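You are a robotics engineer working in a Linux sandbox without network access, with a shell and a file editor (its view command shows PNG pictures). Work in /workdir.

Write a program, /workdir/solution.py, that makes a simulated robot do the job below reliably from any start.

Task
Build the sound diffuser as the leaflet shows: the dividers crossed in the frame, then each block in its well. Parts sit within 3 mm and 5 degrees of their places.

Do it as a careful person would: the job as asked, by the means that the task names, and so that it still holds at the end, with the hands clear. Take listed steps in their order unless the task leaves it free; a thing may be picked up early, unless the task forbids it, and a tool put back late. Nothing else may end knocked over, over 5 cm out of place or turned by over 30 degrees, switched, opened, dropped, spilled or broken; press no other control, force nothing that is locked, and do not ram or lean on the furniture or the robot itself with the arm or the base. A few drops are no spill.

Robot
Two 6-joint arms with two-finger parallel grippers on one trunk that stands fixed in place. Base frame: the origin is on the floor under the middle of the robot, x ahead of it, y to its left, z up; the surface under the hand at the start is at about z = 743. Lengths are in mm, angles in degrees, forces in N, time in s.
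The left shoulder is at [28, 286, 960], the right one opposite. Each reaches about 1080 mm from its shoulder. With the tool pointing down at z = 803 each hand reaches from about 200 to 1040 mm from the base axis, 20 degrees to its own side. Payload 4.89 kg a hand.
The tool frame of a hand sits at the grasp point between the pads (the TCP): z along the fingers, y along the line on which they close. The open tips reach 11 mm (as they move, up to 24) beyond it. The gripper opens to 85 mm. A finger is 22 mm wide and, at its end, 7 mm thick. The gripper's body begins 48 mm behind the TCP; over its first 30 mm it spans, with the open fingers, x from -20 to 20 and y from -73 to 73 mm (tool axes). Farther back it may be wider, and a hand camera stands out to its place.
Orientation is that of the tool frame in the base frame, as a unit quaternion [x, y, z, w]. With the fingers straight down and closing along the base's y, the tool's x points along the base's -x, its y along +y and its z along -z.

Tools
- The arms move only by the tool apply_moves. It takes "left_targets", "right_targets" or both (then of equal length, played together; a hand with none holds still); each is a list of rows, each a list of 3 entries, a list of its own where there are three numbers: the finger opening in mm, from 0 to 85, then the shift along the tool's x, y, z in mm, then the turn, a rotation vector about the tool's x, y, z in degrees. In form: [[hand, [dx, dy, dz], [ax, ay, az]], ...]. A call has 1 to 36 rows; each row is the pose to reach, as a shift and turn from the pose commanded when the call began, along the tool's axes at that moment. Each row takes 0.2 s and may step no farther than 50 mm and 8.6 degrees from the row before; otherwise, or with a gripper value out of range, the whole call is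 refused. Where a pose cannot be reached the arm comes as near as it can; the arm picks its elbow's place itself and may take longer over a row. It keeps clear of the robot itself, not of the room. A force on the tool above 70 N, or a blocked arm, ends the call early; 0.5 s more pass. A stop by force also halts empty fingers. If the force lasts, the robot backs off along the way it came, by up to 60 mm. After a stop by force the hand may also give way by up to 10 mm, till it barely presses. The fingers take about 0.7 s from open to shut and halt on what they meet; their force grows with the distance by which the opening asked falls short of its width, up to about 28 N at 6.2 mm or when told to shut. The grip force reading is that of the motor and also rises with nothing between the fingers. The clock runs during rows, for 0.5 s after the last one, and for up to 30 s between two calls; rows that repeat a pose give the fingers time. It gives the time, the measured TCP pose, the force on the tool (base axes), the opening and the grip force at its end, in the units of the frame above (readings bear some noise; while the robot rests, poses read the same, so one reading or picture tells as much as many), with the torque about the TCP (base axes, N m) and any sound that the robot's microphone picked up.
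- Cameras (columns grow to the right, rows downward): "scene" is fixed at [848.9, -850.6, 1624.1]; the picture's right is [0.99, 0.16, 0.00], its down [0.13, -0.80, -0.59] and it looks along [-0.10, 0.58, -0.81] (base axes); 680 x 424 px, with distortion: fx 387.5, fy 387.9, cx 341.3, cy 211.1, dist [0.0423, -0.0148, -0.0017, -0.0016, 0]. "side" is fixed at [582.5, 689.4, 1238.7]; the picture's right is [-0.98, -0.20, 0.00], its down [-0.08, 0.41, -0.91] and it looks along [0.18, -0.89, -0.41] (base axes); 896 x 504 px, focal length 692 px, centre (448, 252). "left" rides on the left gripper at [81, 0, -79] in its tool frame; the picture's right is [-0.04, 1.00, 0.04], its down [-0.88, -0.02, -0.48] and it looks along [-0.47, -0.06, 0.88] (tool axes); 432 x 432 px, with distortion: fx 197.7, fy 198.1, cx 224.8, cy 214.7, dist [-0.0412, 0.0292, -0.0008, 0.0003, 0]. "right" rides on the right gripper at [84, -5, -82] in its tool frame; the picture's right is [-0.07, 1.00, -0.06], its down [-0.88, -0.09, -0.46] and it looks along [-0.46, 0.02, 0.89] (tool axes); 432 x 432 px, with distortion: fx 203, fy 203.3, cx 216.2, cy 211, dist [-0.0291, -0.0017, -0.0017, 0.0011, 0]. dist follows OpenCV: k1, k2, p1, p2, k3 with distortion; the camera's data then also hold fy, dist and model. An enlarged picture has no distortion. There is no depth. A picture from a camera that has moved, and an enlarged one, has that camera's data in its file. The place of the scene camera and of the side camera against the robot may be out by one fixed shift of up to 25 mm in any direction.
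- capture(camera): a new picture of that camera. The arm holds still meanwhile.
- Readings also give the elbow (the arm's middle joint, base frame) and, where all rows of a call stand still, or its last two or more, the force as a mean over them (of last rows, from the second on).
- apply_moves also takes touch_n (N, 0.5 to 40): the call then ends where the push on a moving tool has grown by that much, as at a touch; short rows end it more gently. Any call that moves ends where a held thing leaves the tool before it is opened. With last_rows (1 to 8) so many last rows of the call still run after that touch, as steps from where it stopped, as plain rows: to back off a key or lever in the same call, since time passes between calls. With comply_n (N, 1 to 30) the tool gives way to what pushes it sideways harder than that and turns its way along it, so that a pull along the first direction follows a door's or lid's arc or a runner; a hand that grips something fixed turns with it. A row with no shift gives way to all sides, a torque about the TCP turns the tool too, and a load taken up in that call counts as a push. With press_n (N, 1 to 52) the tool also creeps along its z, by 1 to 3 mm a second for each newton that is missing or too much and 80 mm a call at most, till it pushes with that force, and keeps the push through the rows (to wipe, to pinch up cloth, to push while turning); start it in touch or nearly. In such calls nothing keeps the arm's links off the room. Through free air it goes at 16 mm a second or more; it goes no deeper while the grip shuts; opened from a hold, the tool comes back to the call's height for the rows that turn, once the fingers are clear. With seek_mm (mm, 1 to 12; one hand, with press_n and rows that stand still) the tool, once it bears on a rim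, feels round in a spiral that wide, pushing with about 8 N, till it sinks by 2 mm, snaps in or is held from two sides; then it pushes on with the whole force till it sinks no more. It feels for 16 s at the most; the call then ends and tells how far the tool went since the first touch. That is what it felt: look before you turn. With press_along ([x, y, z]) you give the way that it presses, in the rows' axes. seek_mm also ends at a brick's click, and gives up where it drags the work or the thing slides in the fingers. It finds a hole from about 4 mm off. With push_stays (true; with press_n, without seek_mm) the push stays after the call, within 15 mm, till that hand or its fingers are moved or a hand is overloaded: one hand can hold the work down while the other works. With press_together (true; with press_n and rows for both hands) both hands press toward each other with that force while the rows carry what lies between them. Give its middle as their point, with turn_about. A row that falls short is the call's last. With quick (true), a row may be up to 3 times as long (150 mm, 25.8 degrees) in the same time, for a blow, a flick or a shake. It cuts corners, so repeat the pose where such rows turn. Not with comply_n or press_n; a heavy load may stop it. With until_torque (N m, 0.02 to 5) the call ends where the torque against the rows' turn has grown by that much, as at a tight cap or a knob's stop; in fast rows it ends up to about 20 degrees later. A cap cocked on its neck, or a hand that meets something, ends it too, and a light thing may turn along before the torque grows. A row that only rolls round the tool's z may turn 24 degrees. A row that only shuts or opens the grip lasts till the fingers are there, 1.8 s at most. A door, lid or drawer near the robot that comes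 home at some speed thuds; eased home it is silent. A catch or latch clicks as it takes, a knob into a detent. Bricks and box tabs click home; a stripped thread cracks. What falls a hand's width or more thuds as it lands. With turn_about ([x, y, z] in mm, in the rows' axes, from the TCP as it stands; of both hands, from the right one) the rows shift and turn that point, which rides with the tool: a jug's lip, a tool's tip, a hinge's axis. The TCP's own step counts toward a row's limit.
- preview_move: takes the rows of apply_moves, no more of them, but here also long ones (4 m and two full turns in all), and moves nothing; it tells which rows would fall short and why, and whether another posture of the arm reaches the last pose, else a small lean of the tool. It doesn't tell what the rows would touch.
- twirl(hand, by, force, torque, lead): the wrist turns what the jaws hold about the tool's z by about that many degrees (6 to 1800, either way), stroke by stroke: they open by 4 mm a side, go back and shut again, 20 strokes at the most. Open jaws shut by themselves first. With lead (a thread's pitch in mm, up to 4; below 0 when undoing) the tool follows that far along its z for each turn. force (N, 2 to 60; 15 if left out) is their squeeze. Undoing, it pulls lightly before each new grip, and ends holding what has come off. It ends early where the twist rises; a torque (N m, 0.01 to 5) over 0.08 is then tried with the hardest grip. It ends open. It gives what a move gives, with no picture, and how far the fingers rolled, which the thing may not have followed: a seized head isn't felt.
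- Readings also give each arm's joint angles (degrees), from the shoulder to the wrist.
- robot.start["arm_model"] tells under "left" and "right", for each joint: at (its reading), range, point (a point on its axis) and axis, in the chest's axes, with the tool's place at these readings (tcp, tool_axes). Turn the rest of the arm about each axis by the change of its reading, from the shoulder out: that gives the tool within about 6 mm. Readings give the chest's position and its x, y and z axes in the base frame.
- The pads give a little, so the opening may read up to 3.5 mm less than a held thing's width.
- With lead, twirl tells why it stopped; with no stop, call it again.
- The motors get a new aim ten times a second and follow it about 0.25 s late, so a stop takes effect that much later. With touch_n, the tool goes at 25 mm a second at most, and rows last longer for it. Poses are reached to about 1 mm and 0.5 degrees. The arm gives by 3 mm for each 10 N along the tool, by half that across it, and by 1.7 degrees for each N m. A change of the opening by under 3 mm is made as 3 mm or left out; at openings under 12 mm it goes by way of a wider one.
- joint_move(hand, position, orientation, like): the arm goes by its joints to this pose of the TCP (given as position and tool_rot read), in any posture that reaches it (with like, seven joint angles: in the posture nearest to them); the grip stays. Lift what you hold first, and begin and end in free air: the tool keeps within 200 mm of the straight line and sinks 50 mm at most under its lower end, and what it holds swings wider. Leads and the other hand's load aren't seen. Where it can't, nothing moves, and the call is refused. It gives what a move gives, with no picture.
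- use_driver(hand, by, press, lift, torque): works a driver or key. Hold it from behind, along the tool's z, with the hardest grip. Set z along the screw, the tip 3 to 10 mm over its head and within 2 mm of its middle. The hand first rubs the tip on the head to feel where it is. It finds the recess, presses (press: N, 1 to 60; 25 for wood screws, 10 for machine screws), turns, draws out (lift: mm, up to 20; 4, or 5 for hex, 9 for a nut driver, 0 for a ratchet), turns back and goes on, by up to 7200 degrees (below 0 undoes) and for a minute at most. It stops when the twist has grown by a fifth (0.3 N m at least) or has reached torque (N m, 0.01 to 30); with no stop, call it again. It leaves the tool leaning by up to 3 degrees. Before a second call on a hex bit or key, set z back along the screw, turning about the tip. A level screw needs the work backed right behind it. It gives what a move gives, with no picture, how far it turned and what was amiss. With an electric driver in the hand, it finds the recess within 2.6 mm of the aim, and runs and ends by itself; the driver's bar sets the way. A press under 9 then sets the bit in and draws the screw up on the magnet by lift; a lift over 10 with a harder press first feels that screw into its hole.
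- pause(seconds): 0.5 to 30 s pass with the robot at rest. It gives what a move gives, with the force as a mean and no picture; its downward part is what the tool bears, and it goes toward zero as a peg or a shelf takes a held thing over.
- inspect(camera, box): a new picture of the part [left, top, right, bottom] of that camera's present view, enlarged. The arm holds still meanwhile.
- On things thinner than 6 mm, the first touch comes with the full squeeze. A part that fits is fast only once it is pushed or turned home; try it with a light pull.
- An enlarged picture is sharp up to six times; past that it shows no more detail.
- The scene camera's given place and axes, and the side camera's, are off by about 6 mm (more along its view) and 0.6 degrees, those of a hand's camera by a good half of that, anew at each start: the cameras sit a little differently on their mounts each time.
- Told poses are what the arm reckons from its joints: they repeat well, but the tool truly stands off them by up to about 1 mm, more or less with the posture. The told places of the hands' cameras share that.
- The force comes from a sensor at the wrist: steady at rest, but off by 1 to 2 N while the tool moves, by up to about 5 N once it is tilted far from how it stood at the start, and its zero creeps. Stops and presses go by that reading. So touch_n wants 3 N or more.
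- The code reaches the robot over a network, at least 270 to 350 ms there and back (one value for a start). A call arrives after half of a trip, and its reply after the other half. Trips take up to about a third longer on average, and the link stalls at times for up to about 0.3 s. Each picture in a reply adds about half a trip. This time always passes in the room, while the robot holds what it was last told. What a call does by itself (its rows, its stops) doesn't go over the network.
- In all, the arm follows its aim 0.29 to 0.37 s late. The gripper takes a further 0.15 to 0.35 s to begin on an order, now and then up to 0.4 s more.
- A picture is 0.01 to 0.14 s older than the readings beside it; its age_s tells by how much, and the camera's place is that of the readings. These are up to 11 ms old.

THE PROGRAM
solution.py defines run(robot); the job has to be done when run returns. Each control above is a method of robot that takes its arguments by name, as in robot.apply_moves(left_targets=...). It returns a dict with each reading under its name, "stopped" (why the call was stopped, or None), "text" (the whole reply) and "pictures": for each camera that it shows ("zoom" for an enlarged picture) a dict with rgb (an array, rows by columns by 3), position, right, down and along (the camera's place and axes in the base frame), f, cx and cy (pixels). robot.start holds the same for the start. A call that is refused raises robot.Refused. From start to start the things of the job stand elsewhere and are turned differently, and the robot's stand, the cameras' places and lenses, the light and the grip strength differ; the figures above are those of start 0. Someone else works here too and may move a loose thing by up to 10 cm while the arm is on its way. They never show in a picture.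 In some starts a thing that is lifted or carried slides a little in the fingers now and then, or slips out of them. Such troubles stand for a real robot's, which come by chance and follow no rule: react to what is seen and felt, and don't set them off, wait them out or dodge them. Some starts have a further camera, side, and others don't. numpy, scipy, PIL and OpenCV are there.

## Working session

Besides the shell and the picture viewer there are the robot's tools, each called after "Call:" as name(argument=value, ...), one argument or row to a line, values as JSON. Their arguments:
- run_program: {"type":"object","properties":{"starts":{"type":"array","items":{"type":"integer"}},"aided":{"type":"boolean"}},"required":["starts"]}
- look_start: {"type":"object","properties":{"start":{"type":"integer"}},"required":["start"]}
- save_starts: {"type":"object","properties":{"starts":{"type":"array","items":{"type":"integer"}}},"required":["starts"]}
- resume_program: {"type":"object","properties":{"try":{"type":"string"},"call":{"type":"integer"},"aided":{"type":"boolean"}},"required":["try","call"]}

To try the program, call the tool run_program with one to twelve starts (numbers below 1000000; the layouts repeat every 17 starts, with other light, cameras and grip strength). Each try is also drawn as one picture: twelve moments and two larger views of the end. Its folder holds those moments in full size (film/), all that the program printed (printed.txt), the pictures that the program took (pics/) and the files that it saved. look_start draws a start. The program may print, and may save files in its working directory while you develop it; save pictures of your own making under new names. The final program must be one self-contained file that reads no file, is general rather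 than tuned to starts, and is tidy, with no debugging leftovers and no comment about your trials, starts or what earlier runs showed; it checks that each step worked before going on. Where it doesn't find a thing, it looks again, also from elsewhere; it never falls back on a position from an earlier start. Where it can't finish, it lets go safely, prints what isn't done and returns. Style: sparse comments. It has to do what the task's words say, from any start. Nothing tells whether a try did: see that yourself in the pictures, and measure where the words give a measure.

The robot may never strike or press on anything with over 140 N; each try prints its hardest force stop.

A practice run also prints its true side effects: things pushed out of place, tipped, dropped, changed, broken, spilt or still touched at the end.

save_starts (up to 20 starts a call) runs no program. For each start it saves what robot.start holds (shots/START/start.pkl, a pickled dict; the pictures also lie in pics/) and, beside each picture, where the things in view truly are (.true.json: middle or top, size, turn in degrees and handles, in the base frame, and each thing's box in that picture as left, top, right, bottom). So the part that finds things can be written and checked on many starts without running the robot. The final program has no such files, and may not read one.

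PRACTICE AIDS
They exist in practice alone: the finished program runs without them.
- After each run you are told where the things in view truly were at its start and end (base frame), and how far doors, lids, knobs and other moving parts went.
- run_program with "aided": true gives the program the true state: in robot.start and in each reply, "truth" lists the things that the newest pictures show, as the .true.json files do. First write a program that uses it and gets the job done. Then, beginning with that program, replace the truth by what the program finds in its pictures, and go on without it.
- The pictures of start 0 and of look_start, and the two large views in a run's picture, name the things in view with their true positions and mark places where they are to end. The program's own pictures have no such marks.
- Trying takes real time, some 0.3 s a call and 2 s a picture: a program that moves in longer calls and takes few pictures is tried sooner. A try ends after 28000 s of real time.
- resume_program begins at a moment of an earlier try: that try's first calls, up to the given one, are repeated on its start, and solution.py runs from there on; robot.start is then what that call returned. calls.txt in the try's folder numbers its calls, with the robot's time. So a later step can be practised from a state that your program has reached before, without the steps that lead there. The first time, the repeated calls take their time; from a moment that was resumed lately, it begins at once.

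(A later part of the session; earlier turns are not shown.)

```bash
cd /workdir && cat src/50_cell.py src/65_watch.py
```

```text
# ---------------------------------------------------------------- the work cell

# Detours: how far the first two joints swing aside half way.
BULGES = ((0, 0), (10, 0), (-10, 0), (0, -10), (20, 0), (-20, 0), (20, -12), (-20, -12), (32, -5), (-32, -5), (0, -25))


class Cell:
    """Both arms, what is known of the table, and free ways through it."""

    def __init__(self, robot):
        self.robot, readings = robot, {}
        self.arms = [Arm(robot, name, readings) for name in ("left", "right")]
        self.frame, self.scale = None, 1.0
        self.leaflet, self.rack = join([]), join([])
        self.parts, self.plan, self.facing, self.surveyed = [], None, np.eye(4), False

    @property
    def table(self):
        return TABLE_GUESS if self.frame is None else self.frame[2, 3] - (WALL + FLOOR) * self.scale

    @property
    def ground(self):
        """The frame's axes, down on the table."""
        return self.frame @ pose(-Z * (WALL + FLOOR) * self.scale)

    def other(self, arm):
        return self.arms[1 - self.arms.index(arm)]

    def fixtures(self):
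        boxes = [slab((250, 1500), (-1200, 1200), (self.table - 100, self.table)), TRUNK, self.leaflet, self.rack]
        if self.frame is not None:
            inner, outer, s = INNER * self.scale, OUTER * self.scale, self.scale
            wall = slab((inner, outer), (-outer, outer), (-50, 0))
            boxes += [put(self.frame @ turn(Z, a), wall) for a in (0, 90, 180, 270)]
            boxes.append(put(self.frame, slab((-inner, inner), (-inner, inner), (-50, -WALL * s))))
            boxes.append(put(self.frame @ self.facing, slab((outer, outer + 16 * s), (-45 * s, 45 * s), (-50, -3))))
            boxes += [put(self.ground, slab((x, 700), (k * 720, k * 900), (0, 700))) for k, x in ((-1, -250), (1, 100))]
        return join(boxes)

    def screens(self, *skip):
        """What can hide a part from a camera."""
        boxes = [self.leaflet, put(self.frame, frame_shape(self.scale).boxes)]
        return join(boxes + [put(p.T, p.block, 0.5) for p in self.parts if p not in skip and p.T is not None])

    def obstacles(self, arm, skip=()):
        boxes = [self.fixtures()] + [p.boxes for p in self.parts if p not in skip and p.resting]
        boxes += [box((*p.last[:2, 3], self.table), (170, 170, 125)) for p in self.parts if p.T is None]
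        if not self.surveyed:
            boxes.append(slab((250, 1500), (-1200, 1200), (self.table, self.table + 115)))
        other = self.other(arm)
        T = self.post(other) if other in skip else other.T
        boxes.append(other.bulk(T))
        if other.part is not None and other not in skip:
            boxes.append(put(T @ other.hold, other.part.block))
        return join(boxes)

    def room(self, arm, T, obstacles, opening=None, spare=2.0):
        """The clearance of the arm and its load at a pose; far below zero if it is out of reach."""
        boxes = arm.boxes(T, arm.gap if opening is None else opening, spare)
        if boxes is None:
            return -999.0
        if arm.part is not None and opening is None:
            boxes = join([boxes, put(T @ arm.hold, arm.part.block)])
        return clearance(boxes, obstacles)

    def raised(self, arm, T, height):
        """The pose lifted to the height, drawn in or pushed out as far as the reach needs."""
        for pull in sorted(range(-60, 200, 5), key=abs):
            high = pose(Z * max(height - T[2, 3], 0) - pull * arm.outward(T[:3, 3])) @ T
            if arm.joints(high, 0.3) is not None:
                return high
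        return None

    def route(self, arm, goal, obstacles):
        """The lowest way to the goal that keeps well clear, also of where loose parts might have been moved to."""
        start = self.raised(arm, arm.aim, 0)
        if start is None:
            return None
        ends = [min(self.room(arm, T, obstacles, spare=0.01), 25) - 1 for T in (start, goal)]
        movable = [p for p in self.parts if p.loose and p.kind in BLOCKS and norm((goal - start)[:2, 3]) > 60]
        doubtful = join(box(p.T[:3, 3], (110, 110, p.half[2])) for p in movable)
        best, best_lack = None, 8.0
        for bulge, height in product(BULGES, [0] + [self.table + h for h in (130, 165, 200, 240, 290, 360)]):
            stops = [self.raised(arm, T, height) for T in (start, goal)]
            if any(T is None for T in stops) or 0 < height < min(start[2, 3], goal[2, 3]):
                continue
            a, b = (arm.joints(T, 0.3) for T in stops)
            aside = np.radians([*bulge, 0, 0, 0, 0])
            n = int(np.degrees((abs(b - a) + abs(aside)) @ (1, 0.6, 0.3, 0.3, 0.3, 0.1)) / 1.5) + 2
            cruise = [arm.chain(a + u * (b - a) + 4 * u * (1 - u) * aside)[0] for u in np.linspace(0, 1, n)]
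            path = [between(start, stops[0], u) for u in np.linspace(0.2, 0.8, 4)] + cruise
            path += [between(stops[1], goal, u) for u in np.linspace(0.2, 1, 5)]
            lack = 3.0 * any(self.room(arm, T, doubtful, spare=0.001) < 8 for T in cruise[::2])
            for T in path[::5] + path:
                if lack >= best_lack:
                    break
                moved = [norm(untwist(inv(end) @ T) * (1, 1, 1, 2, 2, 2)) for end in (start, goal)]
                wanted = min(25, *(max(e, -5) + 0.15 * max(m - 40, 0) for e, m in zip(ends, moved)))
                lack = max(lack, wanted - self.room(arm, T, obstacles, spare=0.001))
            if lack < best_lack:
                best, best_lack = path, lack
            if lack <= 0:
                break
        return best

    def travel(self, arm, goal, opening=None, alone=True):
        if alone:
            self.park(self.other(arm))
        for _ in range(2):
            path = self.route(arm, goal, self.obstacles(arm))
            if path is None:
                raise NoWay(f"the {arm.name} arm has no free way")
            stopped = arm.follow(path, opening=opening, settle=1, preview=True)
            if stopped:
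                raise Trouble(f"the {arm.name} arm was stopped on its way: {stopped}")
            if arm.trim():
                return

    def post(self, arm):
        """Where an idle hand waits: out of the way, with its camera on the frame."""
        for inward in range(0, 201, 40):
            p = arm.base + (390, -arm.side * inward, 100)
            sight = X - Z if self.frame is None else self.frame[:3, 3] - p
            tilt = np.degrees(np.arctan2(norm(sight[:2]), -sight[2])) - 33
            T = pose(p) @ turn(Z, heading(sight)) @ turn(Y, -tilt) @ DOWN
            if self.room(arm, T, self.fixtures(), 85) > 35:
                break
        return T

    def park(self, arm):
        if norm(arm.aim[:3, 3] - self.post(arm)[:3, 3]) > 20:
            self.travel(arm, self.post(arm), None if arm.part else 85, False)

    def viewpoint(self, arm, target, distances, tilts, yaws, leans=(0,)):
        """The first free pose that has the target in the clear part of the hand's picture."""
        obstacles = self.obstacles(arm, [self.other(arm)])
        for distance, tilt, yaw, lean in sorted(product(distances, tilts, yaws, leans),
                                                key=lambda c: c[0] + 4 * abs(c[1] - tilts[0]) + abs(c[2] - yaws[0])):
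            T = turn(Z, heading(arm.outward(target))) @ turn(Y, -tilt) @ turn(X, lean) @ turn(Z, yaw) @ DOWN
            T[:3, 3] = target - carry(T @ arm.camera, distance * unit(np.array([0, -0.2, 1])))
            if self.room(arm, T, obstacles, 85, spare=4) > 20:
                return T
        return None

    def glance(self, arm, target, distances, tilts, yaws=(0,), points=None):
        """Takes a picture of the target from a free viewpoint; gives a list of no or one view."""
        goal = self.viewpoint(arm, target, distances, tilts, yaws)
        if goal is None:
            return []
        try:
            self.travel(arm, goal, 85)
        except NoWay:
            return []
        return [arm.look(points)]

    def nearest_arms(self, p):
        return sorted(self.arms, key=lambda arm: norm(arm.base - p[:3]))

    # ------------------------------------------------------------ survey

    def find_frame(self):
        def views():
            for arm in self.arms:
                yield arm.look()
            for tilt, y in product((20, 5), (0, -280, 280)):
                target = np.array([780, y, self.table])
                yield from self.glance(self.nearest_arms(target)[0], target, (480, 540), (tilt, tilt + 10))

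        for view in views():
            rough = spot_frame(view)
            if rough is not None and fit_frame(view, rough, 1.0, 21)[1] > 0.55:
                self.frame = rough
                behind = self.ground @ pose(130 * X) @ turn(Y, -60)
                self.leaflet = put(behind, slab((0, 340), (-350, 350), (-150, 0)))
                return
        raise Trouble("the frame was not found")

    def calibrate(self):
        """Sees the frame from many sides, which also tells how the cameras sit. Gives views of all around it."""
        sightings, taken, fronts = [], [], []
        for arm in self.nearest_arms(self.frame[:, 3]):
            shots = [(0, 270, 0, 0), (70, 520, 35, 0), (0, 260, 30, 0), (0, 250, 0, -80), (0, 250, 0, 80),
                     (0, 330, 15, 40), (0, 330, 15, -40), (0, 400, 20, 0)]
            mine, good = [], 0
            for ahead, distance, tilt, yaw in shots:
                if good >= 5:
                    break
                points = None if ahead else carry(self.frame, CORNERS * (135, 135, 0))
                target, distances = carry(self.frame, ahead * (X + Z / 2)), distance + np.array([0, 40, 80, 130])
                for view in self.glance(arm, target, distances, tilt + np.arange(0, 41, 10), (yaw * arm.side,), points):
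                    arm.rest()
                    arm.mounts.append(inv(arm.T) @ view.told)
                    mine.append(view)
                    fronts += [view] if ahead else []
                    rough = spot_frame(view) if len(sightings) < 3 else None
                    T, share = fit_frame(view, self.frame if rough is None else rough, self.scale, 21)
                    note("cal", arm.name, round(share, 2))  #dbg
                    if share > 0.65:
                        good += 1
                        sightings.append((arm, view, T, self.scale))
                        if len(sightings) > 1:
                            self.frame, self.scale, errors = adjust(sightings, self.arms)
                            for each, error in zip(self.arms, errors):
                                each.mount_error = error
            if good < 3:
                raise Trouble(f"the {arm.name} camera does not make out the frame")
            arm.mount = arm.mount @ twist(np.mean([untwist(inv(arm.mount) @ T) for T in arm.mounts], 0))
            arm.neutral = np.median([view.neutral for view in mine], 0)
            for x, y, yaw in ((-220, 130, 0), (-150, 400, 0), (130, 400, 0), (30, 270, -60)):
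                target = carry(self.ground, np.array([x, y * arm.side, 30]))
                mine += self.glance(arm, target, (360, 420), (-10, 0, 10, 20, 30), (yaw * arm.side, 0))
            taken += [(arm, view) for view in mine]
        for arm, view in taken:
            view.T, view.neutral = view.told @ arm.mount_error, arm.neutral
        note("frame", untwist(self.frame), self.scale, self.table, *[untwist(a.mount_error) for a in self.arms])  #dbg
        return [view for _, view in taken], fronts

    def find_tab(self, views):
        """The red tab marks the side of the frame that is up on the leaflet."""
        tab = slab((OUTER * self.scale, (OUTER + 14) * self.scale), (-35, 35), (-35, -5))
        reds = [view.tints[0] - view.tints[1] > 0.4 for view in views]
        sides = [turn(Z, angle) for angle in (0, 90, 180, 270)]
        places = [put(self.frame @ side, tab) for side in sides]
        shares = [np.hstack([red[view.cover(place)] for view, red in zip(views, reds)]).mean() for place in places]
        note("tab", np.array(shares))  #dbg
        self.facing = sides[np.argmax(shares)]

    def read_leaflet(self, views, fronts):
        """Finds the leaflet and reads which block goes into which well."""
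        plane = find_leaflet(self.ground, fronts if len(fronts) > 1 else views)
        self.leaflet = put(plane, slab((0, 330), (-300, 350), (-3, 0)))
        note("leaflet", untwist(inv(self.ground) @ plane @ turn(Y, 60)))  #dbg
        middle, size, reach = np.array([70.0, -130, 0]), 80, np.array([80, 170, 0])
        for tilt, yaw in ((25, 0), (10, 0), (30, 25), (30, -25), (5, 20), (45, 0)):
            target = carry(plane, middle)
            arm = self.nearest_arms(target)[abs(yaw) == 25]
            close = self.glance(arm, target, (330, 380, 440, 520), (tilt, tilt + 10, tilt + 20), (yaw,),
                                carry(plane, middle + CORNERS * reach))
            found, size, plan = read_plan(plane, close or views, middle, reach + 30, 1.0)
            if close and found is not None:
                enlarged = arm.look(carry(plane, found + CORNERS * (60, 60, 0)))
                found, size, plan = read_plan(plane, [enlarged], found, (65, 65), 0.5)
            note("plan", found, size, plan and "".join((plan[w] or ".")[0] for w in sorted(plan)))  #dbg
            if plan is not None:
                self.plan, width = plan, 5.5 * size
                self.leaflet = put(plane, slab((0, 0.72 * width), found[1] + width * np.array([-0.14, 0.87]), (-6, 0)))
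                foot = plane @ turn(Y, 60) @ pose((0, found[1] + 0.365 * width, 0))
                self.leaflet = join([self.leaflet, put(foot, slab((0, 0.4 * width), (-width / 2, width / 2), (-5, 4)))])
                return
            middle, reach = np.array([120.0, -50, 0]), np.array([150, 300, 0])
        raise Trouble("the leaflet's plan could not be read")

    def sight(self, part, T, views, reach=6.0):
        """Fits a resting part in the nearest of the views that have it."""
        p = T[:3, 3]
        views = sorted((view for view in views if view.within(view.project(p), 8)), key=lambda view: -view.density(p))
        return settle(part, T, views[:5], self.screens(part), reach)

    def circle(self, p, radius, turned=0.0, number=3):
        """Close views of a spot from several sides."""
        views, points = [], p + CORNERS * (radius, radius, 40)
        sides = ((0, -60), (-20, 0), (0, 60), (22, 45), (22, -45), (30, 0), (10, -100), (10, 100))
        for arm, (tilt, yaw) in product(self.nearest_arms(p), sides):
            if len(views) < number and arm.part is None:
                views += self.glance(arm, p, np.arange(4) * 50 + max(270, 2 * radius), tilt + np.arange(0, 61, 10),
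                                     (yaw + turned,), points)
        return views

    def gather(self, views, area):
        """Adds the upright parts that the views show. Gives the spots where it was not sure."""
        fits, unsure = [], []
        for kinds in (DIVIDERS, *zip(BLOCKS)):
            parts, wanted = [Part(kind, None, self.scale) for kind in kinds], sum(map(self.missing, kinds))
            rest = pose(Z * (parts[0].half[2] + (RACK_BASE * self.scale if kinds == DIVIDERS else 0)))
            for T in seek(parts[0], self.ground, rest, views, self.screens(), area, wanted + 2) if wanted else ():
                for part in parts:
                    if has_colour(part, T, views, self.screens()):
                        fits.append((*self.sight(part, T, views), part.kind))
        note("gather", *["%s%.2f" % (kind[0], rating) for _, rating, kind in fits])  #dbg
        for T, rating, kind in sorted(fits, key=lambda fit: -fit[1]):
            found = Part(kind, T, self.scale)
            if self.missing(kind) and clearance(found.boxes, self.screens()) > -2:
                found.T, rating = self.sight(found, T, views, 1.5)
                COLS.append(("G", kind, found.T, rating))  #dbg
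                if rating > 0.63:
                    self.parts.append(found)
                else:
                    unsure.append(T[:3, 3])
        return unsure

    def missing(self, kind):
        return NUMBERS[kind] - sum(part.kind == kind for part in self.parts)

    def around(self, p, radius):
        middle = carry(inv(self.ground), p)[:2, None]
        return np.clip(middle + (-radius, radius), TABLE_TOP[:, :1], TABLE_TOP[:, 1:])

    def find_parts(self, views):
        elsewhere = [carry(self.ground, np.array([x, y, 30])) for x, y in product((230, 0, -230), (-430, -200, 0, 270))]
        for p in self.gather(views, TABLE_TOP)[:4] + elsewhere:
            if any(map(self.missing, SIZES)):
                self.gather(self.circle(p, 130), self.around(p, 190))
        middles = np.array([(inv(self.ground) @ p.T)[:3, 3] for p in self.parts if p.kind in DIVIDERS])
        if not len(middles):
            raise Trouble("the dividers were not found")
        ys = np.median(middles[:, 1]) + np.array([-0.5, 0.5]) * RACK_WIDTH * self.scale
        layers = (slab((middles[:, 0].min() - rim, middles[:, 0].max() + rim), ys, (0, height * self.scale))
                  for rim, height in ((27, RACK_BASE), (10, RACK_RIBS)))
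        self.rack = put(self.ground, join(layers))
        for kind in SIZES:
            for _ in range(self.missing(kind)):
                self.parts.append(Part(kind, self.ground, self.scale))
                self.parts[-1].lose()
        self.surveyed = True

    def survey(self):
        self.find_frame()
        views, fronts = self.calibrate()
        self.find_tab(views)
        self.read_leaflet(views, fronts)
        self.find_parts(views)


# ---------------------------------------------------------------- keeping track

class Tracker(Planner):
    """Keeps what is known of the parts true to what the cameras show."""

    def check_grip(self, arm):
        part = arm.part
        part.T = arm.T @ arm.hold
        if arm.gap < max(part.width(arm.hold) - 6, 0.8):
            part.lose()
            raise Trouble(f"a {part.kind} part slipped from the fingers")

    def see_hold(self, arm, more=()):
        """Measures how the part sits in the fingers, in this hand's picture and in any more views."""
        part = arm.part
        self.check_grip(arm)
        for margin in (20, 45, 20):
            points = carry(arm.hold, part.shape.points)
            if part.kind in DIVIDERS and abs(arm.hold[1, 1]) > 0.7:
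                points = points[points[:, 0] > -1]
            views = [arm.look(carry(arm.T, points), margin), *more]
            T, share = fit_held(part, arm.T, arm.hold, views, self.screens(part))
            note(" hold%d %.2f" % (len(views), share), untwist(inv(arm.T @ PADS) @ T @ inv(arm.hold) @ PADS), "gap", arm.gap)  #dbg
            slide = norm(corners(put(T, part.block)) - corners(put(arm.T @ arm.hold, part.block)), axis=1).max()
            if share > 0.35:
                arm.hold = inv(arm.T) @ T
            part.T = arm.T @ arm.hold
            if share > 0.75 or share > 0.5 and slide < 5:
                return

    def view_past(self, arm, points, margin):
        """A picture of the points, in which the other arm may stand."""
        view, other = arm.look(points, margin), self.other(arm)
        view.fingers = join([view.fingers, put(np.eye(4), other.bulk(other.T), 2.5)])
        return view

    def see_frame(self, arm, points=np.zeros((0, 3))):
        """A view of the frame (if it is made out), and the small shift that lays the known frame on the one shown."""
        view = self.view_past(arm, np.vstack([carry(self.frame, CORNERS * (OUTER, OUTER, 0) * self.scale), points]), 6)
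        others = join(put(p.T, p.block, 1.5) for p in self.parts if p.T is not None)
        T, share = fit_edges(frame_shape(self.scale), self.frame, [view], others, (1, 1, 0.7, 0.05, 0.05, 0.2),
                             (3, 2, 1.2, 0.7, 0.4))
        note(" frame %s %.2f" % (arm.name, share), untwist(inv(self.frame) @ T))  #dbg
        return ([view], T @ inv(self.frame)) if share > 0.5 else ([], np.eye(4))

    def watch(self, arm, points, shift):
        """What the other hand sees of points at the frame, in this arm's terms: a list of no or one view."""
        views, theirs = self.see_frame(self.other(arm), points)
        for view in views:
            view.T = shift @ inv(theirs) @ view.T
        return views

    def audit(self, views):
        """Loose parts that the views ought to show, but do not, become lost. False if there are such."""
        gone = []
        for part in self.parts:
            if part.loose:
                others = self.screens(part)
                clear = [view for view in views if view.density(part.T[:3, 3]) > 0.6
                         and len(view.visible(part.shape, part.T, others)) > 0.3 * len(part.shape.points)]
                if clear:
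                    T, rating = settle(part, part.T, clear, others)
                    SC.append((part.kind, len(clear), clear[0].density(part.T[:3, 3]), rating, untwist(inv(part.T) @ T)))  #dbg
                    if rating < 0.43:
                        note("audit", part.kind, part.T[:3, 3], len(clear), rating)  #dbg
                        gone.append(part)
                    elif len(clear) > 2 and rating > 0.6:
                        part.T = T
        for part in gone:
            part.lose()
        return not gone

    def locate(self, part, views, p):
        """The pose near p at which the views show the part best, and its rating."""
        others, fits = self.screens(), [(None, 0.0)]
        resting = [each for each in self.parts if each.resting]
        known = join([self.fixtures(), *(each.boxes for each in resting)])
        solid = join([known[:1], others[len(self.leaflet):]])

        def attempts():
            yield [fit_seated(part, T, views, others) for T in self.open_seats(part.kind)]
            feet = (0, RACK_BASE * self.scale) if part.kind in DIVIDERS else (0,)
            rests = [pose(Z * (part.half[2] + foot)) for foot in feet] + [pose(Z * part.half[1]) @ turn(X, 90)]
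            poses = [T for rest in rests for T in seek(part, self.ground, rest, views, others, self.around(p, 230), 2)]
            if part.kind in DIVIDERS:
                poses += [T @ turn(X, 180) for T in poses]
            yield [self.sight(part, T, views) for T in poses]
            things = [(frame_shape(self.scale), self.frame)] + [(each.shape, each.T) for each in resting]
            masks = [unexplained(view, part.kind, things, others, self.leaflet) for view in views]
            lines = space_lines(views, masks, self.table, 2 * part.half.max() + 8, known)
            COLS[:] = lines  #dbg
            yield [fit_tumbled(part, T, views, others) for T in seek_tumbled(part, lines, solid, 8)] if lines else []

        for found in attempts():
            note(" locate", *["%.2f%s%s" % (s, "" if has_colour(part, T, views, others) else "c", "" if clearance(put(T, part.block), solid) > -3 else "x") for T, s in found])  #dbg
            for T, rating in found:
                boxes = put(T, part.block)
                rests = clearance(boxes, solid) > -3 and clearance(boxes, known) < 15 or self.seat_under(part, T)
                if rests and has_colour(part, T, views, others):
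                    fits.append((T, rating))
            if max(rating for _, rating in fits) > 0.8:
                break
        return max(fits, key=lambda fit: fit[1])

    def seat_under(self, part, T):
        """The open seat (with the part's pose in it) that a part at T is in or partly in, or None."""
        for seat, like in product(self.open_seats(part.kind), likes(part.kind)):
            if (abs(corners(put(T, part.block)) - corners(put(seat @ like, part.block))) < (3.5, 3.5, 12)).all():
                return seat, seat @ like
        return None

    def search(self, part):
        """Looks for a lost part, first where it last was and then farther off. Gives it up if it is nowhere."""
        middle = carry(inv(self.ground), part.last[:3, 3]) * (1, 1, 0)
        grid = sorted(product((-240, 0, 240), range(-480, 481, 240), (0,)), key=lambda spot: norm(spot - middle))
        spots = [middle, middle, *(middle + 150 * turn(Z, angle)[:3, 0] for angle in range(0, 360, 72)), *grid]
        best, best_rating = None, 0.0
        for k, spot in enumerate(spots):
            p = carry(self.ground, spot + 25 * Z)
            for radius in (170, 40 + part.half.max()):
                views = self.circle(p, radius, 25.0 * (k == 1), 5)
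                if len(views) < 2:
                    break
                self.audit(views)
                T, rating = self.locate(part, views, p)
                note("search", part.kind, k, radius, len(views), rating, None if T is None else untwist(T))  #dbg
                if rating > best_rating:
                    best, best_rating = T, rating
                if not 0.4 < rating < 0.75:
                    break
                p = T[:3, 3]
            if best_rating > (0.68 if k == 0 else 0.62 if k < len(spots) - 1 else 0.5):
                part.seat, part.T = self.seat_under(part, best) or (None, best)
                return
        self.parts.remove(part)
```

```bash
cd /workdir && cat src/60_plan.py
```

```text
# ---------------------------------------------------------------- grasps

class Grasp:
    """The tool's pose on a part. A divider beyond reach is taken with a lean, which tips it as the fingers shut."""

    def __init__(self, cost, on_part, width, opening, lean=0.0, play=0.0):
        self.cost, self.on_part, self.width, self.opening, self.lean = cost, on_part, width, opening, lean
        self.hold, self.leaning, self.least = inv(on_part), turn(X, lean) @ on_part, max(width - play - 4.5, 0.8)

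    def tool(self, part):
        return part.T @ self.leaning


def pinch(x, z, tilt, width):
    """A tool pose that closes along y with the middle of the finger tips at (x, 0, z); the camera is toward -x."""
    return pose((x, 0, z)) @ turn(Y, -tilt) @ DOWN @ pose(-Z * tip_reach(width))


def likes(kind):
    """The turns that leave a part looking the same."""
    if kind in DIVIDERS:
        return [np.eye(4), turn(Z, 180)]
    return [turn(X, flip) @ turn(Z, spin) for flip in (0, 180) for spin in (0, 90, 180, 270)]


def face_grasps(part, leans=(0,), flip=0):
    """Grasps on a divider's faces."""
    scale = part.half[2] / 15
    for like, x, tilt, lean in product(likes(part.kind), (-0.5, -1.5, 0.5), range(-40, 41, 10), leans):
        sine, tipped = np.sin(np.radians(tilt)), abs(np.sin(np.radians(lean)))
        for extra, low, opening in ((0, 15 * scale, 16), (5, 15 * scale, 11), (25, 7, 11))[:1 if lean else 3]:
            depth = low - 10 * abs(sine) - 8 * tipped
            if depth > 6.5:
                cost = extra + 0.8 * abs(tilt) + 5 * abs(lean) + 20 * (lean != 0) + 15 * (x != -0.5)
                on_part = like @ turn(X, flip) @ pinch(x * PITCH * scale + 6 * sine, part.half[2] - depth, tilt, 5)
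                yield Grasp(cost, on_part, 2 * part.half[1], opening + 28 * tipped, lean)


def edge_grasps(part):
    """Grasps across the width of a divider that lies."""
    width, faces = 2 * part.half[2], [like @ turn(X, side) for like in likes(part.kind) for side in (90, -90)]
    for face, x, tilt, low in product(faces, (-25, 25, -70, 70, -86, 86), span(30, 10), (10, 7, 4.7)):
        depth = low * part.half[1] / 2.5 - 11 * abs(np.sin(np.radians(tilt)))
        cost = 20 + 0.4 * abs(x) + 2 * abs(tilt) - 2 * low
        for extra, room in ((0, 14), (10, 6)):
            yield Grasp(cost + extra, face @ pinch(x, part.half[1] - depth, tilt, width), width, width + room)


def block_grasps(part):
    """Grasps near a block's end, on two faces or, failing that, on two edges."""
    tilts = (0, 5, 10, 15, 20, 25, 30, 37, 44, 51, 58, 65)
    for like, tilt, sign, low in product(likes(part.kind), tilts, (1, -1), (32, 23, 20, 17.5, 15.5)):
        sine = np.sin(np.radians(sign * tilt))
        depth = low - 11 * abs(sine)
        cost = tilt + 0.7 * (32 - low) + 3 * (sign < 0)
        for extra, spin, room in ((0, 0, 14), (45, 0, 7), (100, 45, 12)) if tilt or sign > 0 else ():
            width = 2 * part.half[1] / np.cos(np.radians(spin))
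            for more, x in ((0, 0.6 * depth * sine), (25, 0), (50, -8))[:1 if sine < 0.4 else 2 if spin else 3]:
                on_part = like @ turn(Z, spin) @ pinch(x, part.half[2] - depth, sign * tilt, width)
                yield Grasp(cost + extra + more, on_part, width, width + room)


def side_grasps(part):
    """Grasps on the middle of a block that lies, across it or from end to end."""
    for side, (spin, half), tilt, depth in product(range(0, 360, 90), zip((0, 180, 90, 270), part.half[[1, 1, 2, 2]]),
                                                   span(45, 15), (22, 12)):
        if half < 40:
            x = 8 * np.sin(np.radians(tilt))
            on_part = turn(Z, side) @ turn(Y, 90) @ turn(Z, spin) @ pinch(x, part.half[0] - depth, tilt, 2 * half)
            yield Grasp(170 + abs(tilt) - depth, on_part, 2 * half, min(2 * half + 10, 85))


def sliding_grasps(part, out):
    """Holds that do for sliding a part: askew on a block that stands, with the shut tips on top of what lies."""
    if not part.upright:
        up = abs(part.T[2, :3]).argmax()
        top = part.T[:3, 3] + Z * (part.half[up] / abs(part.T[2, up]) + 6)
        for tilt, yaw, spin in product(range(0, 61, 15), (0, 30, -30), (0, 90, -90)):
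            T = pose(top + 11 * np.sin(np.radians(tilt)) * Z) @ turn(Z, out + yaw) @ turn(Y, -tilt) @ turn(Z, spin)
            yield Grasp(0, inv(part.T) @ T @ pinch(0, 0, 0, 0), 0, 0)
    elif part.kind in BLOCKS:
        skews = ((10, 12), (20, 12), (10, 3), (30, 10), (20, 3), (10, -5), (0, -10), (20, -3))
        for (spin, x), tilt, like, side, sign in product(skews, range(0, 73, 8), likes(part.kind), (1, -1), (1, -1)):
            width = np.sqrt(8) * part.half[1] * np.cos(np.radians(45 - spin))
            on_part = like @ turn(Z, side * spin) @ pinch(sign * x, part.half[2] - 15, sign * tilt, width)
            if (part.T @ like)[2, 2] > 0:
                yield Grasp(0, on_part, width, width + 8, play=width - 2 * part.half[1])


@lru_cache(None)
def all_grasps(part):
    if part.kind in BLOCKS:
        found = [*block_grasps(part), *side_grasps(part)]
    else:
        found = [*face_grasps(part, span(48, 3)), *face_grasps(part, span(36, 12), 180), *edge_grasps(part)]
    return sorted(found, key=lambda grasp: grasp.cost)


def grasps(part):
    """The grasps that come from above, best first."""
    return (grasp for grasp in all_grasps(part) if grasp.tool(part)[2, 2] < -0.3)


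class Planner(Cell):
    """Chooses arms, grasps and places."""

    def seats(self, kind):
        """The places of the parts of one kind."""
        s, frame = self.scale, self.frame @ self.facing
        z = (SIZES[kind][2] / 2 - WALL) * s
        if kind == "lower":
            return [frame @ pose((k * PITCH * s, 0, z)) @ turn(Z, 90) for k in (1, 0, -1)]
        if kind == "upper":
            return [frame @ pose((0, k * PITCH * s, z)) for k in (0, -1, 1)]
        return [frame @ pose(((i - 1.5) * PITCH * s, (j - 1.5) * PITCH * s, z))
                for (i, j), wanted in sorted(self.plan.items(), reverse=True) if wanted == kind]

    def open_seats(self, kind):
        taken = [part.seat for part in self.parts if part.seat is not None]
        return [T for T in self.seats(kind) if not any(np.allclose(T, other) for other in taken)]

    def strain(self, arm, T):
        """A cost for postures near the arm's limits or far from the present one."""
        q, now = arm.joints(T, 0.01), arm.joints(arm.T, 0.001)
        roll = np.degrees(abs(q[5]))
        swing = 0 if now is None else np.degrees(abs(q[5] - now[5]))
        return 0.6 * max(0, 24 - np.degrees(q[2])) + 0.02 * (roll + swing) + 0.15 * max(0, roll - 130)

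    def approach(self, arm, part, grasp, obstacles, margin=1.0):
        """The pose, well off the part, from which the open fingers get to the grasp; None if they cannot."""
        T = grasp.tool(part)
        if arm.joints(T, 0.3 + 0.7 * margin) is None or arm.joints(pose(20 * Z) @ T, 0.1 + 0.5 * margin) is None:
            return None
        least = 0.8 + 2.2 * margin if part.kind in BLOCKS else 0.7 * margin - 0.5 * (grasp.width > 20)
        if self.room(arm, T, obstacles, grasp.opening, 0.1) < least:
            return None
        nearest = carry(grasp.hold, CORNERS * part.half)[:, 2].min() if part.kind in BLOCKS else 5
        distance = min(tip_reach(grasp.opening) - nearest, 45) + 22
        for way in (-T[:3, 2], unit(Z - T[2, 1] * T[:3, 1])):
            before = pose(distance * way) @ T
            stops = [(u, between(T, before, u)) for u in (0.33, 0.67, 1)] + [(1, self.hover(arm, before))]
            if all(self.room(arm, stop, obstacles, grasp.opening, 0.3) > least + (1 + 3 * margin) * u * u
                   for u, stop in stops):
                return before
        return None

    def hover(self, arm, T):
        """The pose lifted above all that stands on the table, if the arm reaches there."""
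        high = self.raised(arm, T, self.table + 150)
        return T if high is None else high

    def rise(self, part, place):
        """How far above a place a part is clear of all that stands in the frame."""
        tops = [p.T[2, 3] + p.half[2] for p in self.parts if p.seat is not None and norm((p.T - place)[:2, 3]) < 90]
        return max(tops + [self.frame[2, 3]]) - (place[2, 3] - part.half[2]) + 14

    def seating(self, arm, part, hold, seats, obstacles, margin=1.0):
        """The best way (cost, seat, pose of the part) to seat a part that is held so, or None."""
        on_part, width = inv(hold), part.width(hold)
        if abs(hold[1, :2]).max() < 0.97 or abs(hold[2, 2]) < np.cos(np.radians(40 - 8 * margin)):
            return None
        if part.kind in DIVIDERS:
            ends = carry(hold, np.array([[1, 0, 1], [-1, 0, 1]]) * part.half)
            end = ends[ends[:, 0].argmax()]
            q = carry(inv(arm.camera), end)
            if hold[2, 2] > 0 or abs(q[1]) > (1.0 - 0.06 * margin) * q[2] or norm(end) < 55:
                return None
        options = []
        for rank, seat in enumerate(seats):
            up = pose(Z * self.rise(part, seat))
            for like in likes(part.kind):
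                T = seat @ like @ on_part
                if T[2, 2] < 0 and all(arm.joints(each, 1.5 + 2 * margin) is not None for each in (T, up @ T)):
                    options.append((self.strain(arm, T) + 3 * rank, seat, seat @ like, T, up @ T))
        for cost, seat, place, T, high in sorted(options, key=lambda option: option[0]):
            if all(self.room(arm, between(T, high, u), obstacles, width + 9) > 0.5 + 1.5 * margin + 2 * u
                   for u in (0, 0.5, 1)):
                return cost, seat, place
        return None

    @cached_property
    def meeting_places(self):
        spots = product(self.frame[0, 3] - np.array([210, 120]), (0,), self.table + np.array([180, 280]))
        return [pose(p) @ turn(Z, yaw) @ turn(Y, pitch) @ turn(X, roll)
                for p, yaw, roll, pitch in product(spots, range(0, 360, 30), span(90, 45), (0, -20, 20))]

    def meeting(self, giver, part, hold, seats):
        """Where and how (pose of the part, grasp) the other hand can take a divider over, or None."""
        taker = self.other(giver)
        still, around = self.obstacles(taker, [giver, part]), self.obstacles(giver, [taker, part])
        opening = part.width(hold) + 20
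        giving = giver.hand_boxes(inv(hold), opening)
        for grasp in sorted(face_grasps(part), key=lambda each: each.cost):
            poses = (grasp.on_part, grasp.on_part @ pose(-45 * Z), inv(hold) @ pose(45 * Z) @ hold @ grasp.on_part)
            if grasp.opening < 16 or min(clearance(taker.hand_boxes(T, 30), giving) for T in poses) < 12:
                continue
            if seats and self.seating(taker, part, grasp.hold, seats, still, 1.3) is None:
                continue
            options = []
            for T in self.meeting_places:
                a = giver.joints(T @ inv(hold), 20)
                b = None if a is None else taker.joints(T @ grasp.on_part, 20)
                if b is not None:
                    bent = sum(abs(q[3:]) ** 2 @ (1, 1.5, 0.15) for q in (a, b))
                    options.append((bent + T[2, 3] / 500 + 3 * part.failed(taker, T @ grasp.on_part), T))
            for _, T in sorted(options, key=lambda option: option[0])[:60]:
                first = giver.boxes(T @ inv(hold), opening)
                if clearance(join([first, put(T, part.block)]), around) > 25 and all(
                        self.room(taker, T @ each, still, 30) > 25 and self.room(taker, T @ each, first, 30) > 11
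                        and clearance(taker.link_boxes(taker.joints(T @ each)), first) > 25 for each in poses):
                    return T, grasp
        awkward = abs(hold[1, 1]) < 0.7 or hold[2, 2] > 0
        return self.meeting(giver, part, hold, []) if seats and awkward else None

    def spare_place(self, arm, part, hold, avoid=join([])):
        """A free place on the table where the held part can be put for a new grip, or None."""
        builder = self.nearest_arms(self.frame[:, 3])[0]
        obstacles = self.obstacles(arm, [self.other(arm), part])
        things, on_part, spots = join([obstacles[1:], avoid]), inv(hold), []
        for x, y in product(range(-300, 200, 30), range(-540, 541, 30)):
            p = carry(self.ground, np.array([x, y, 0]))
            free = clearance(box(p, part.half[[0, 0, 2]]), things, 70)
            if free > 25 and max(abs(x), abs(y)) > 150 and min(norm((p - a.base)[:2]) for a in self.arms) > 420:
                far = sum(max(0, norm((p - a.base)[:2]) - 850) for a in (arm, builder))
                brink = max(0, part.half[0] - x - 280) + max(0, part.half[0] + abs(y) - 520)
                spots.append((norm(p - part.T[:3, 3]) + norm(p - self.frame[:3, 3]) - 8 * free + 5 * (far + brink), p))
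        faces = [turn(X, angle) for angle in (0, 180, 90, -90)] + [turn(Y, angle) for angle in (90, -90)]
        face = next(T for T in faces if (T @ on_part)[2, 2] < -0.3)
        rests = [turn(Z, yaw) @ pose(Z * (abs(face[2, :3]) @ part.half)) @ face for yaw in range(0, 360, 20)]
        for _, p in sorted(spots, key=lambda spot: spot[0])[:60]:
            places = [pose(p) @ T for T in rests if arm.joints(pose(p) @ T @ on_part, 8) is not None]
            for T in sorted(places, key=lambda T: abs(arm.joints(T @ on_part)[3:]) @ (0.3, 1, 0.15))[:6]:
                tool, opening = T @ on_part, part.width(hold) + 14
                stops = ((tool, 1), (pose(8 * Z) @ tool, 8), (tool @ pose(-60 * Z), 8))
                if all(self.room(arm, stop, obstacles, opening) > least for stop, least in stops):
                    return T
        return None

    def choose(self, parts, seats, ignore=(), margin=1.0):
        """The best (part, arm, grasp) for one of the seats, directly or by way of a new grip, or None."""
        best, best_cost = None, np.inf
        for part in parts:
            for arm in self.arms:
                obstacles = self.obstacles(arm, [self.other(arm), part, *ignore])
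                base = 0.01 * norm(arm.T[:3, 3] - part.T[:3, 3]) + 12 * part.failures
                detours = []
                for grasp in grasps(part):
                    if base + grasp.cost >= best_cost:
                        break
                    if self.approach(arm, part, grasp, obstacles, margin) is None:
                        continue
                    T = grasp.tool(part)
                    cost = base + grasp.cost + self.strain(arm, T) + 25 * part.failed(arm, T) ** 2
                    way = self.seating(arm, part, grasp.hold, seats, obstacles) if cost < best_cost else None
                    if way is not None and cost + way[0] < best_cost:
                        best, best_cost = (part, arm, grasp), cost + way[0]
                    detours.append((cost + 70, grasp))
                    if cost > detours[0][0]:
                        break
                for cost, grasp in sorted(detours, key=lambda detour: detour[0])[:30]:
                    if cost < best_cost and self.can_regrip(arm, part, grasp, seats, margin < 1):
                        best, best_cost = (part, arm, grasp), cost
        return best

    def dragging(self, part, seats):
        """How (arm, grasp, shift) a part can be slid to where it can be taken up, or None."""
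        angles = heading(part.T[:, 0 if part.upright else part.half.argmax()]) + np.arange(0, 360, 15)
        for distance, arm in product((50, 100, 160, 230), self.nearest_arms(part.T[:, 3])):
            obstacles = self.obstacles(arm, [self.other(arm), part])
            holds = (grasp for grasp in sliding_grasps(part, heading(arm.outward(part.T[:3, 3])))
                     if self.approach(arm, part, grasp, obstacles) is not None)
            holds = sorted(islice(holds, 20), key=lambda grasp: self.strain(arm, grasp.tool(part)))
            for way in (distance * turn(Z, angle)[:3, 0] for angle in angles):
                steps = [pose(u * way) for u in np.linspace(0, 1, distance // 20 + 1)]
                moved = Part(part.kind, pose(way) @ part.T, self.scale)
                if (abs(inv(self.ground) @ moved.T)[:2, 3] > TABLE_TOP[:, 1] - 80).any() or any(
                        clearance(put(pose(3 * Z) @ step, part.boxes), obstacles) < -1 for step in steps[1:]):
                    continue
                free = (grasp for grasp in holds if self.approach(arm, moved, grasp, obstacles) is not None and all(
                    self.room(arm, step @ grasp.tool(part), obstacles, grasp.opening, 0.5) > 3 for step in steps))
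                for grasp in islice(free, 1):
                    if self.choose([moved], seats, [part], 2.0) is not None:
                        return arm, grasp, way
        return None

    def can_regrip(self, arm, part, grasp, seats, last_resort):
        passing = part.kind in DIVIDERS and seats
        if passing and self.meeting(arm, part, grasp.hold, seats) is not None:
            return True
        return (last_resort or not passing) and self.spare_place(arm, part, grasp.hold) is not None
```

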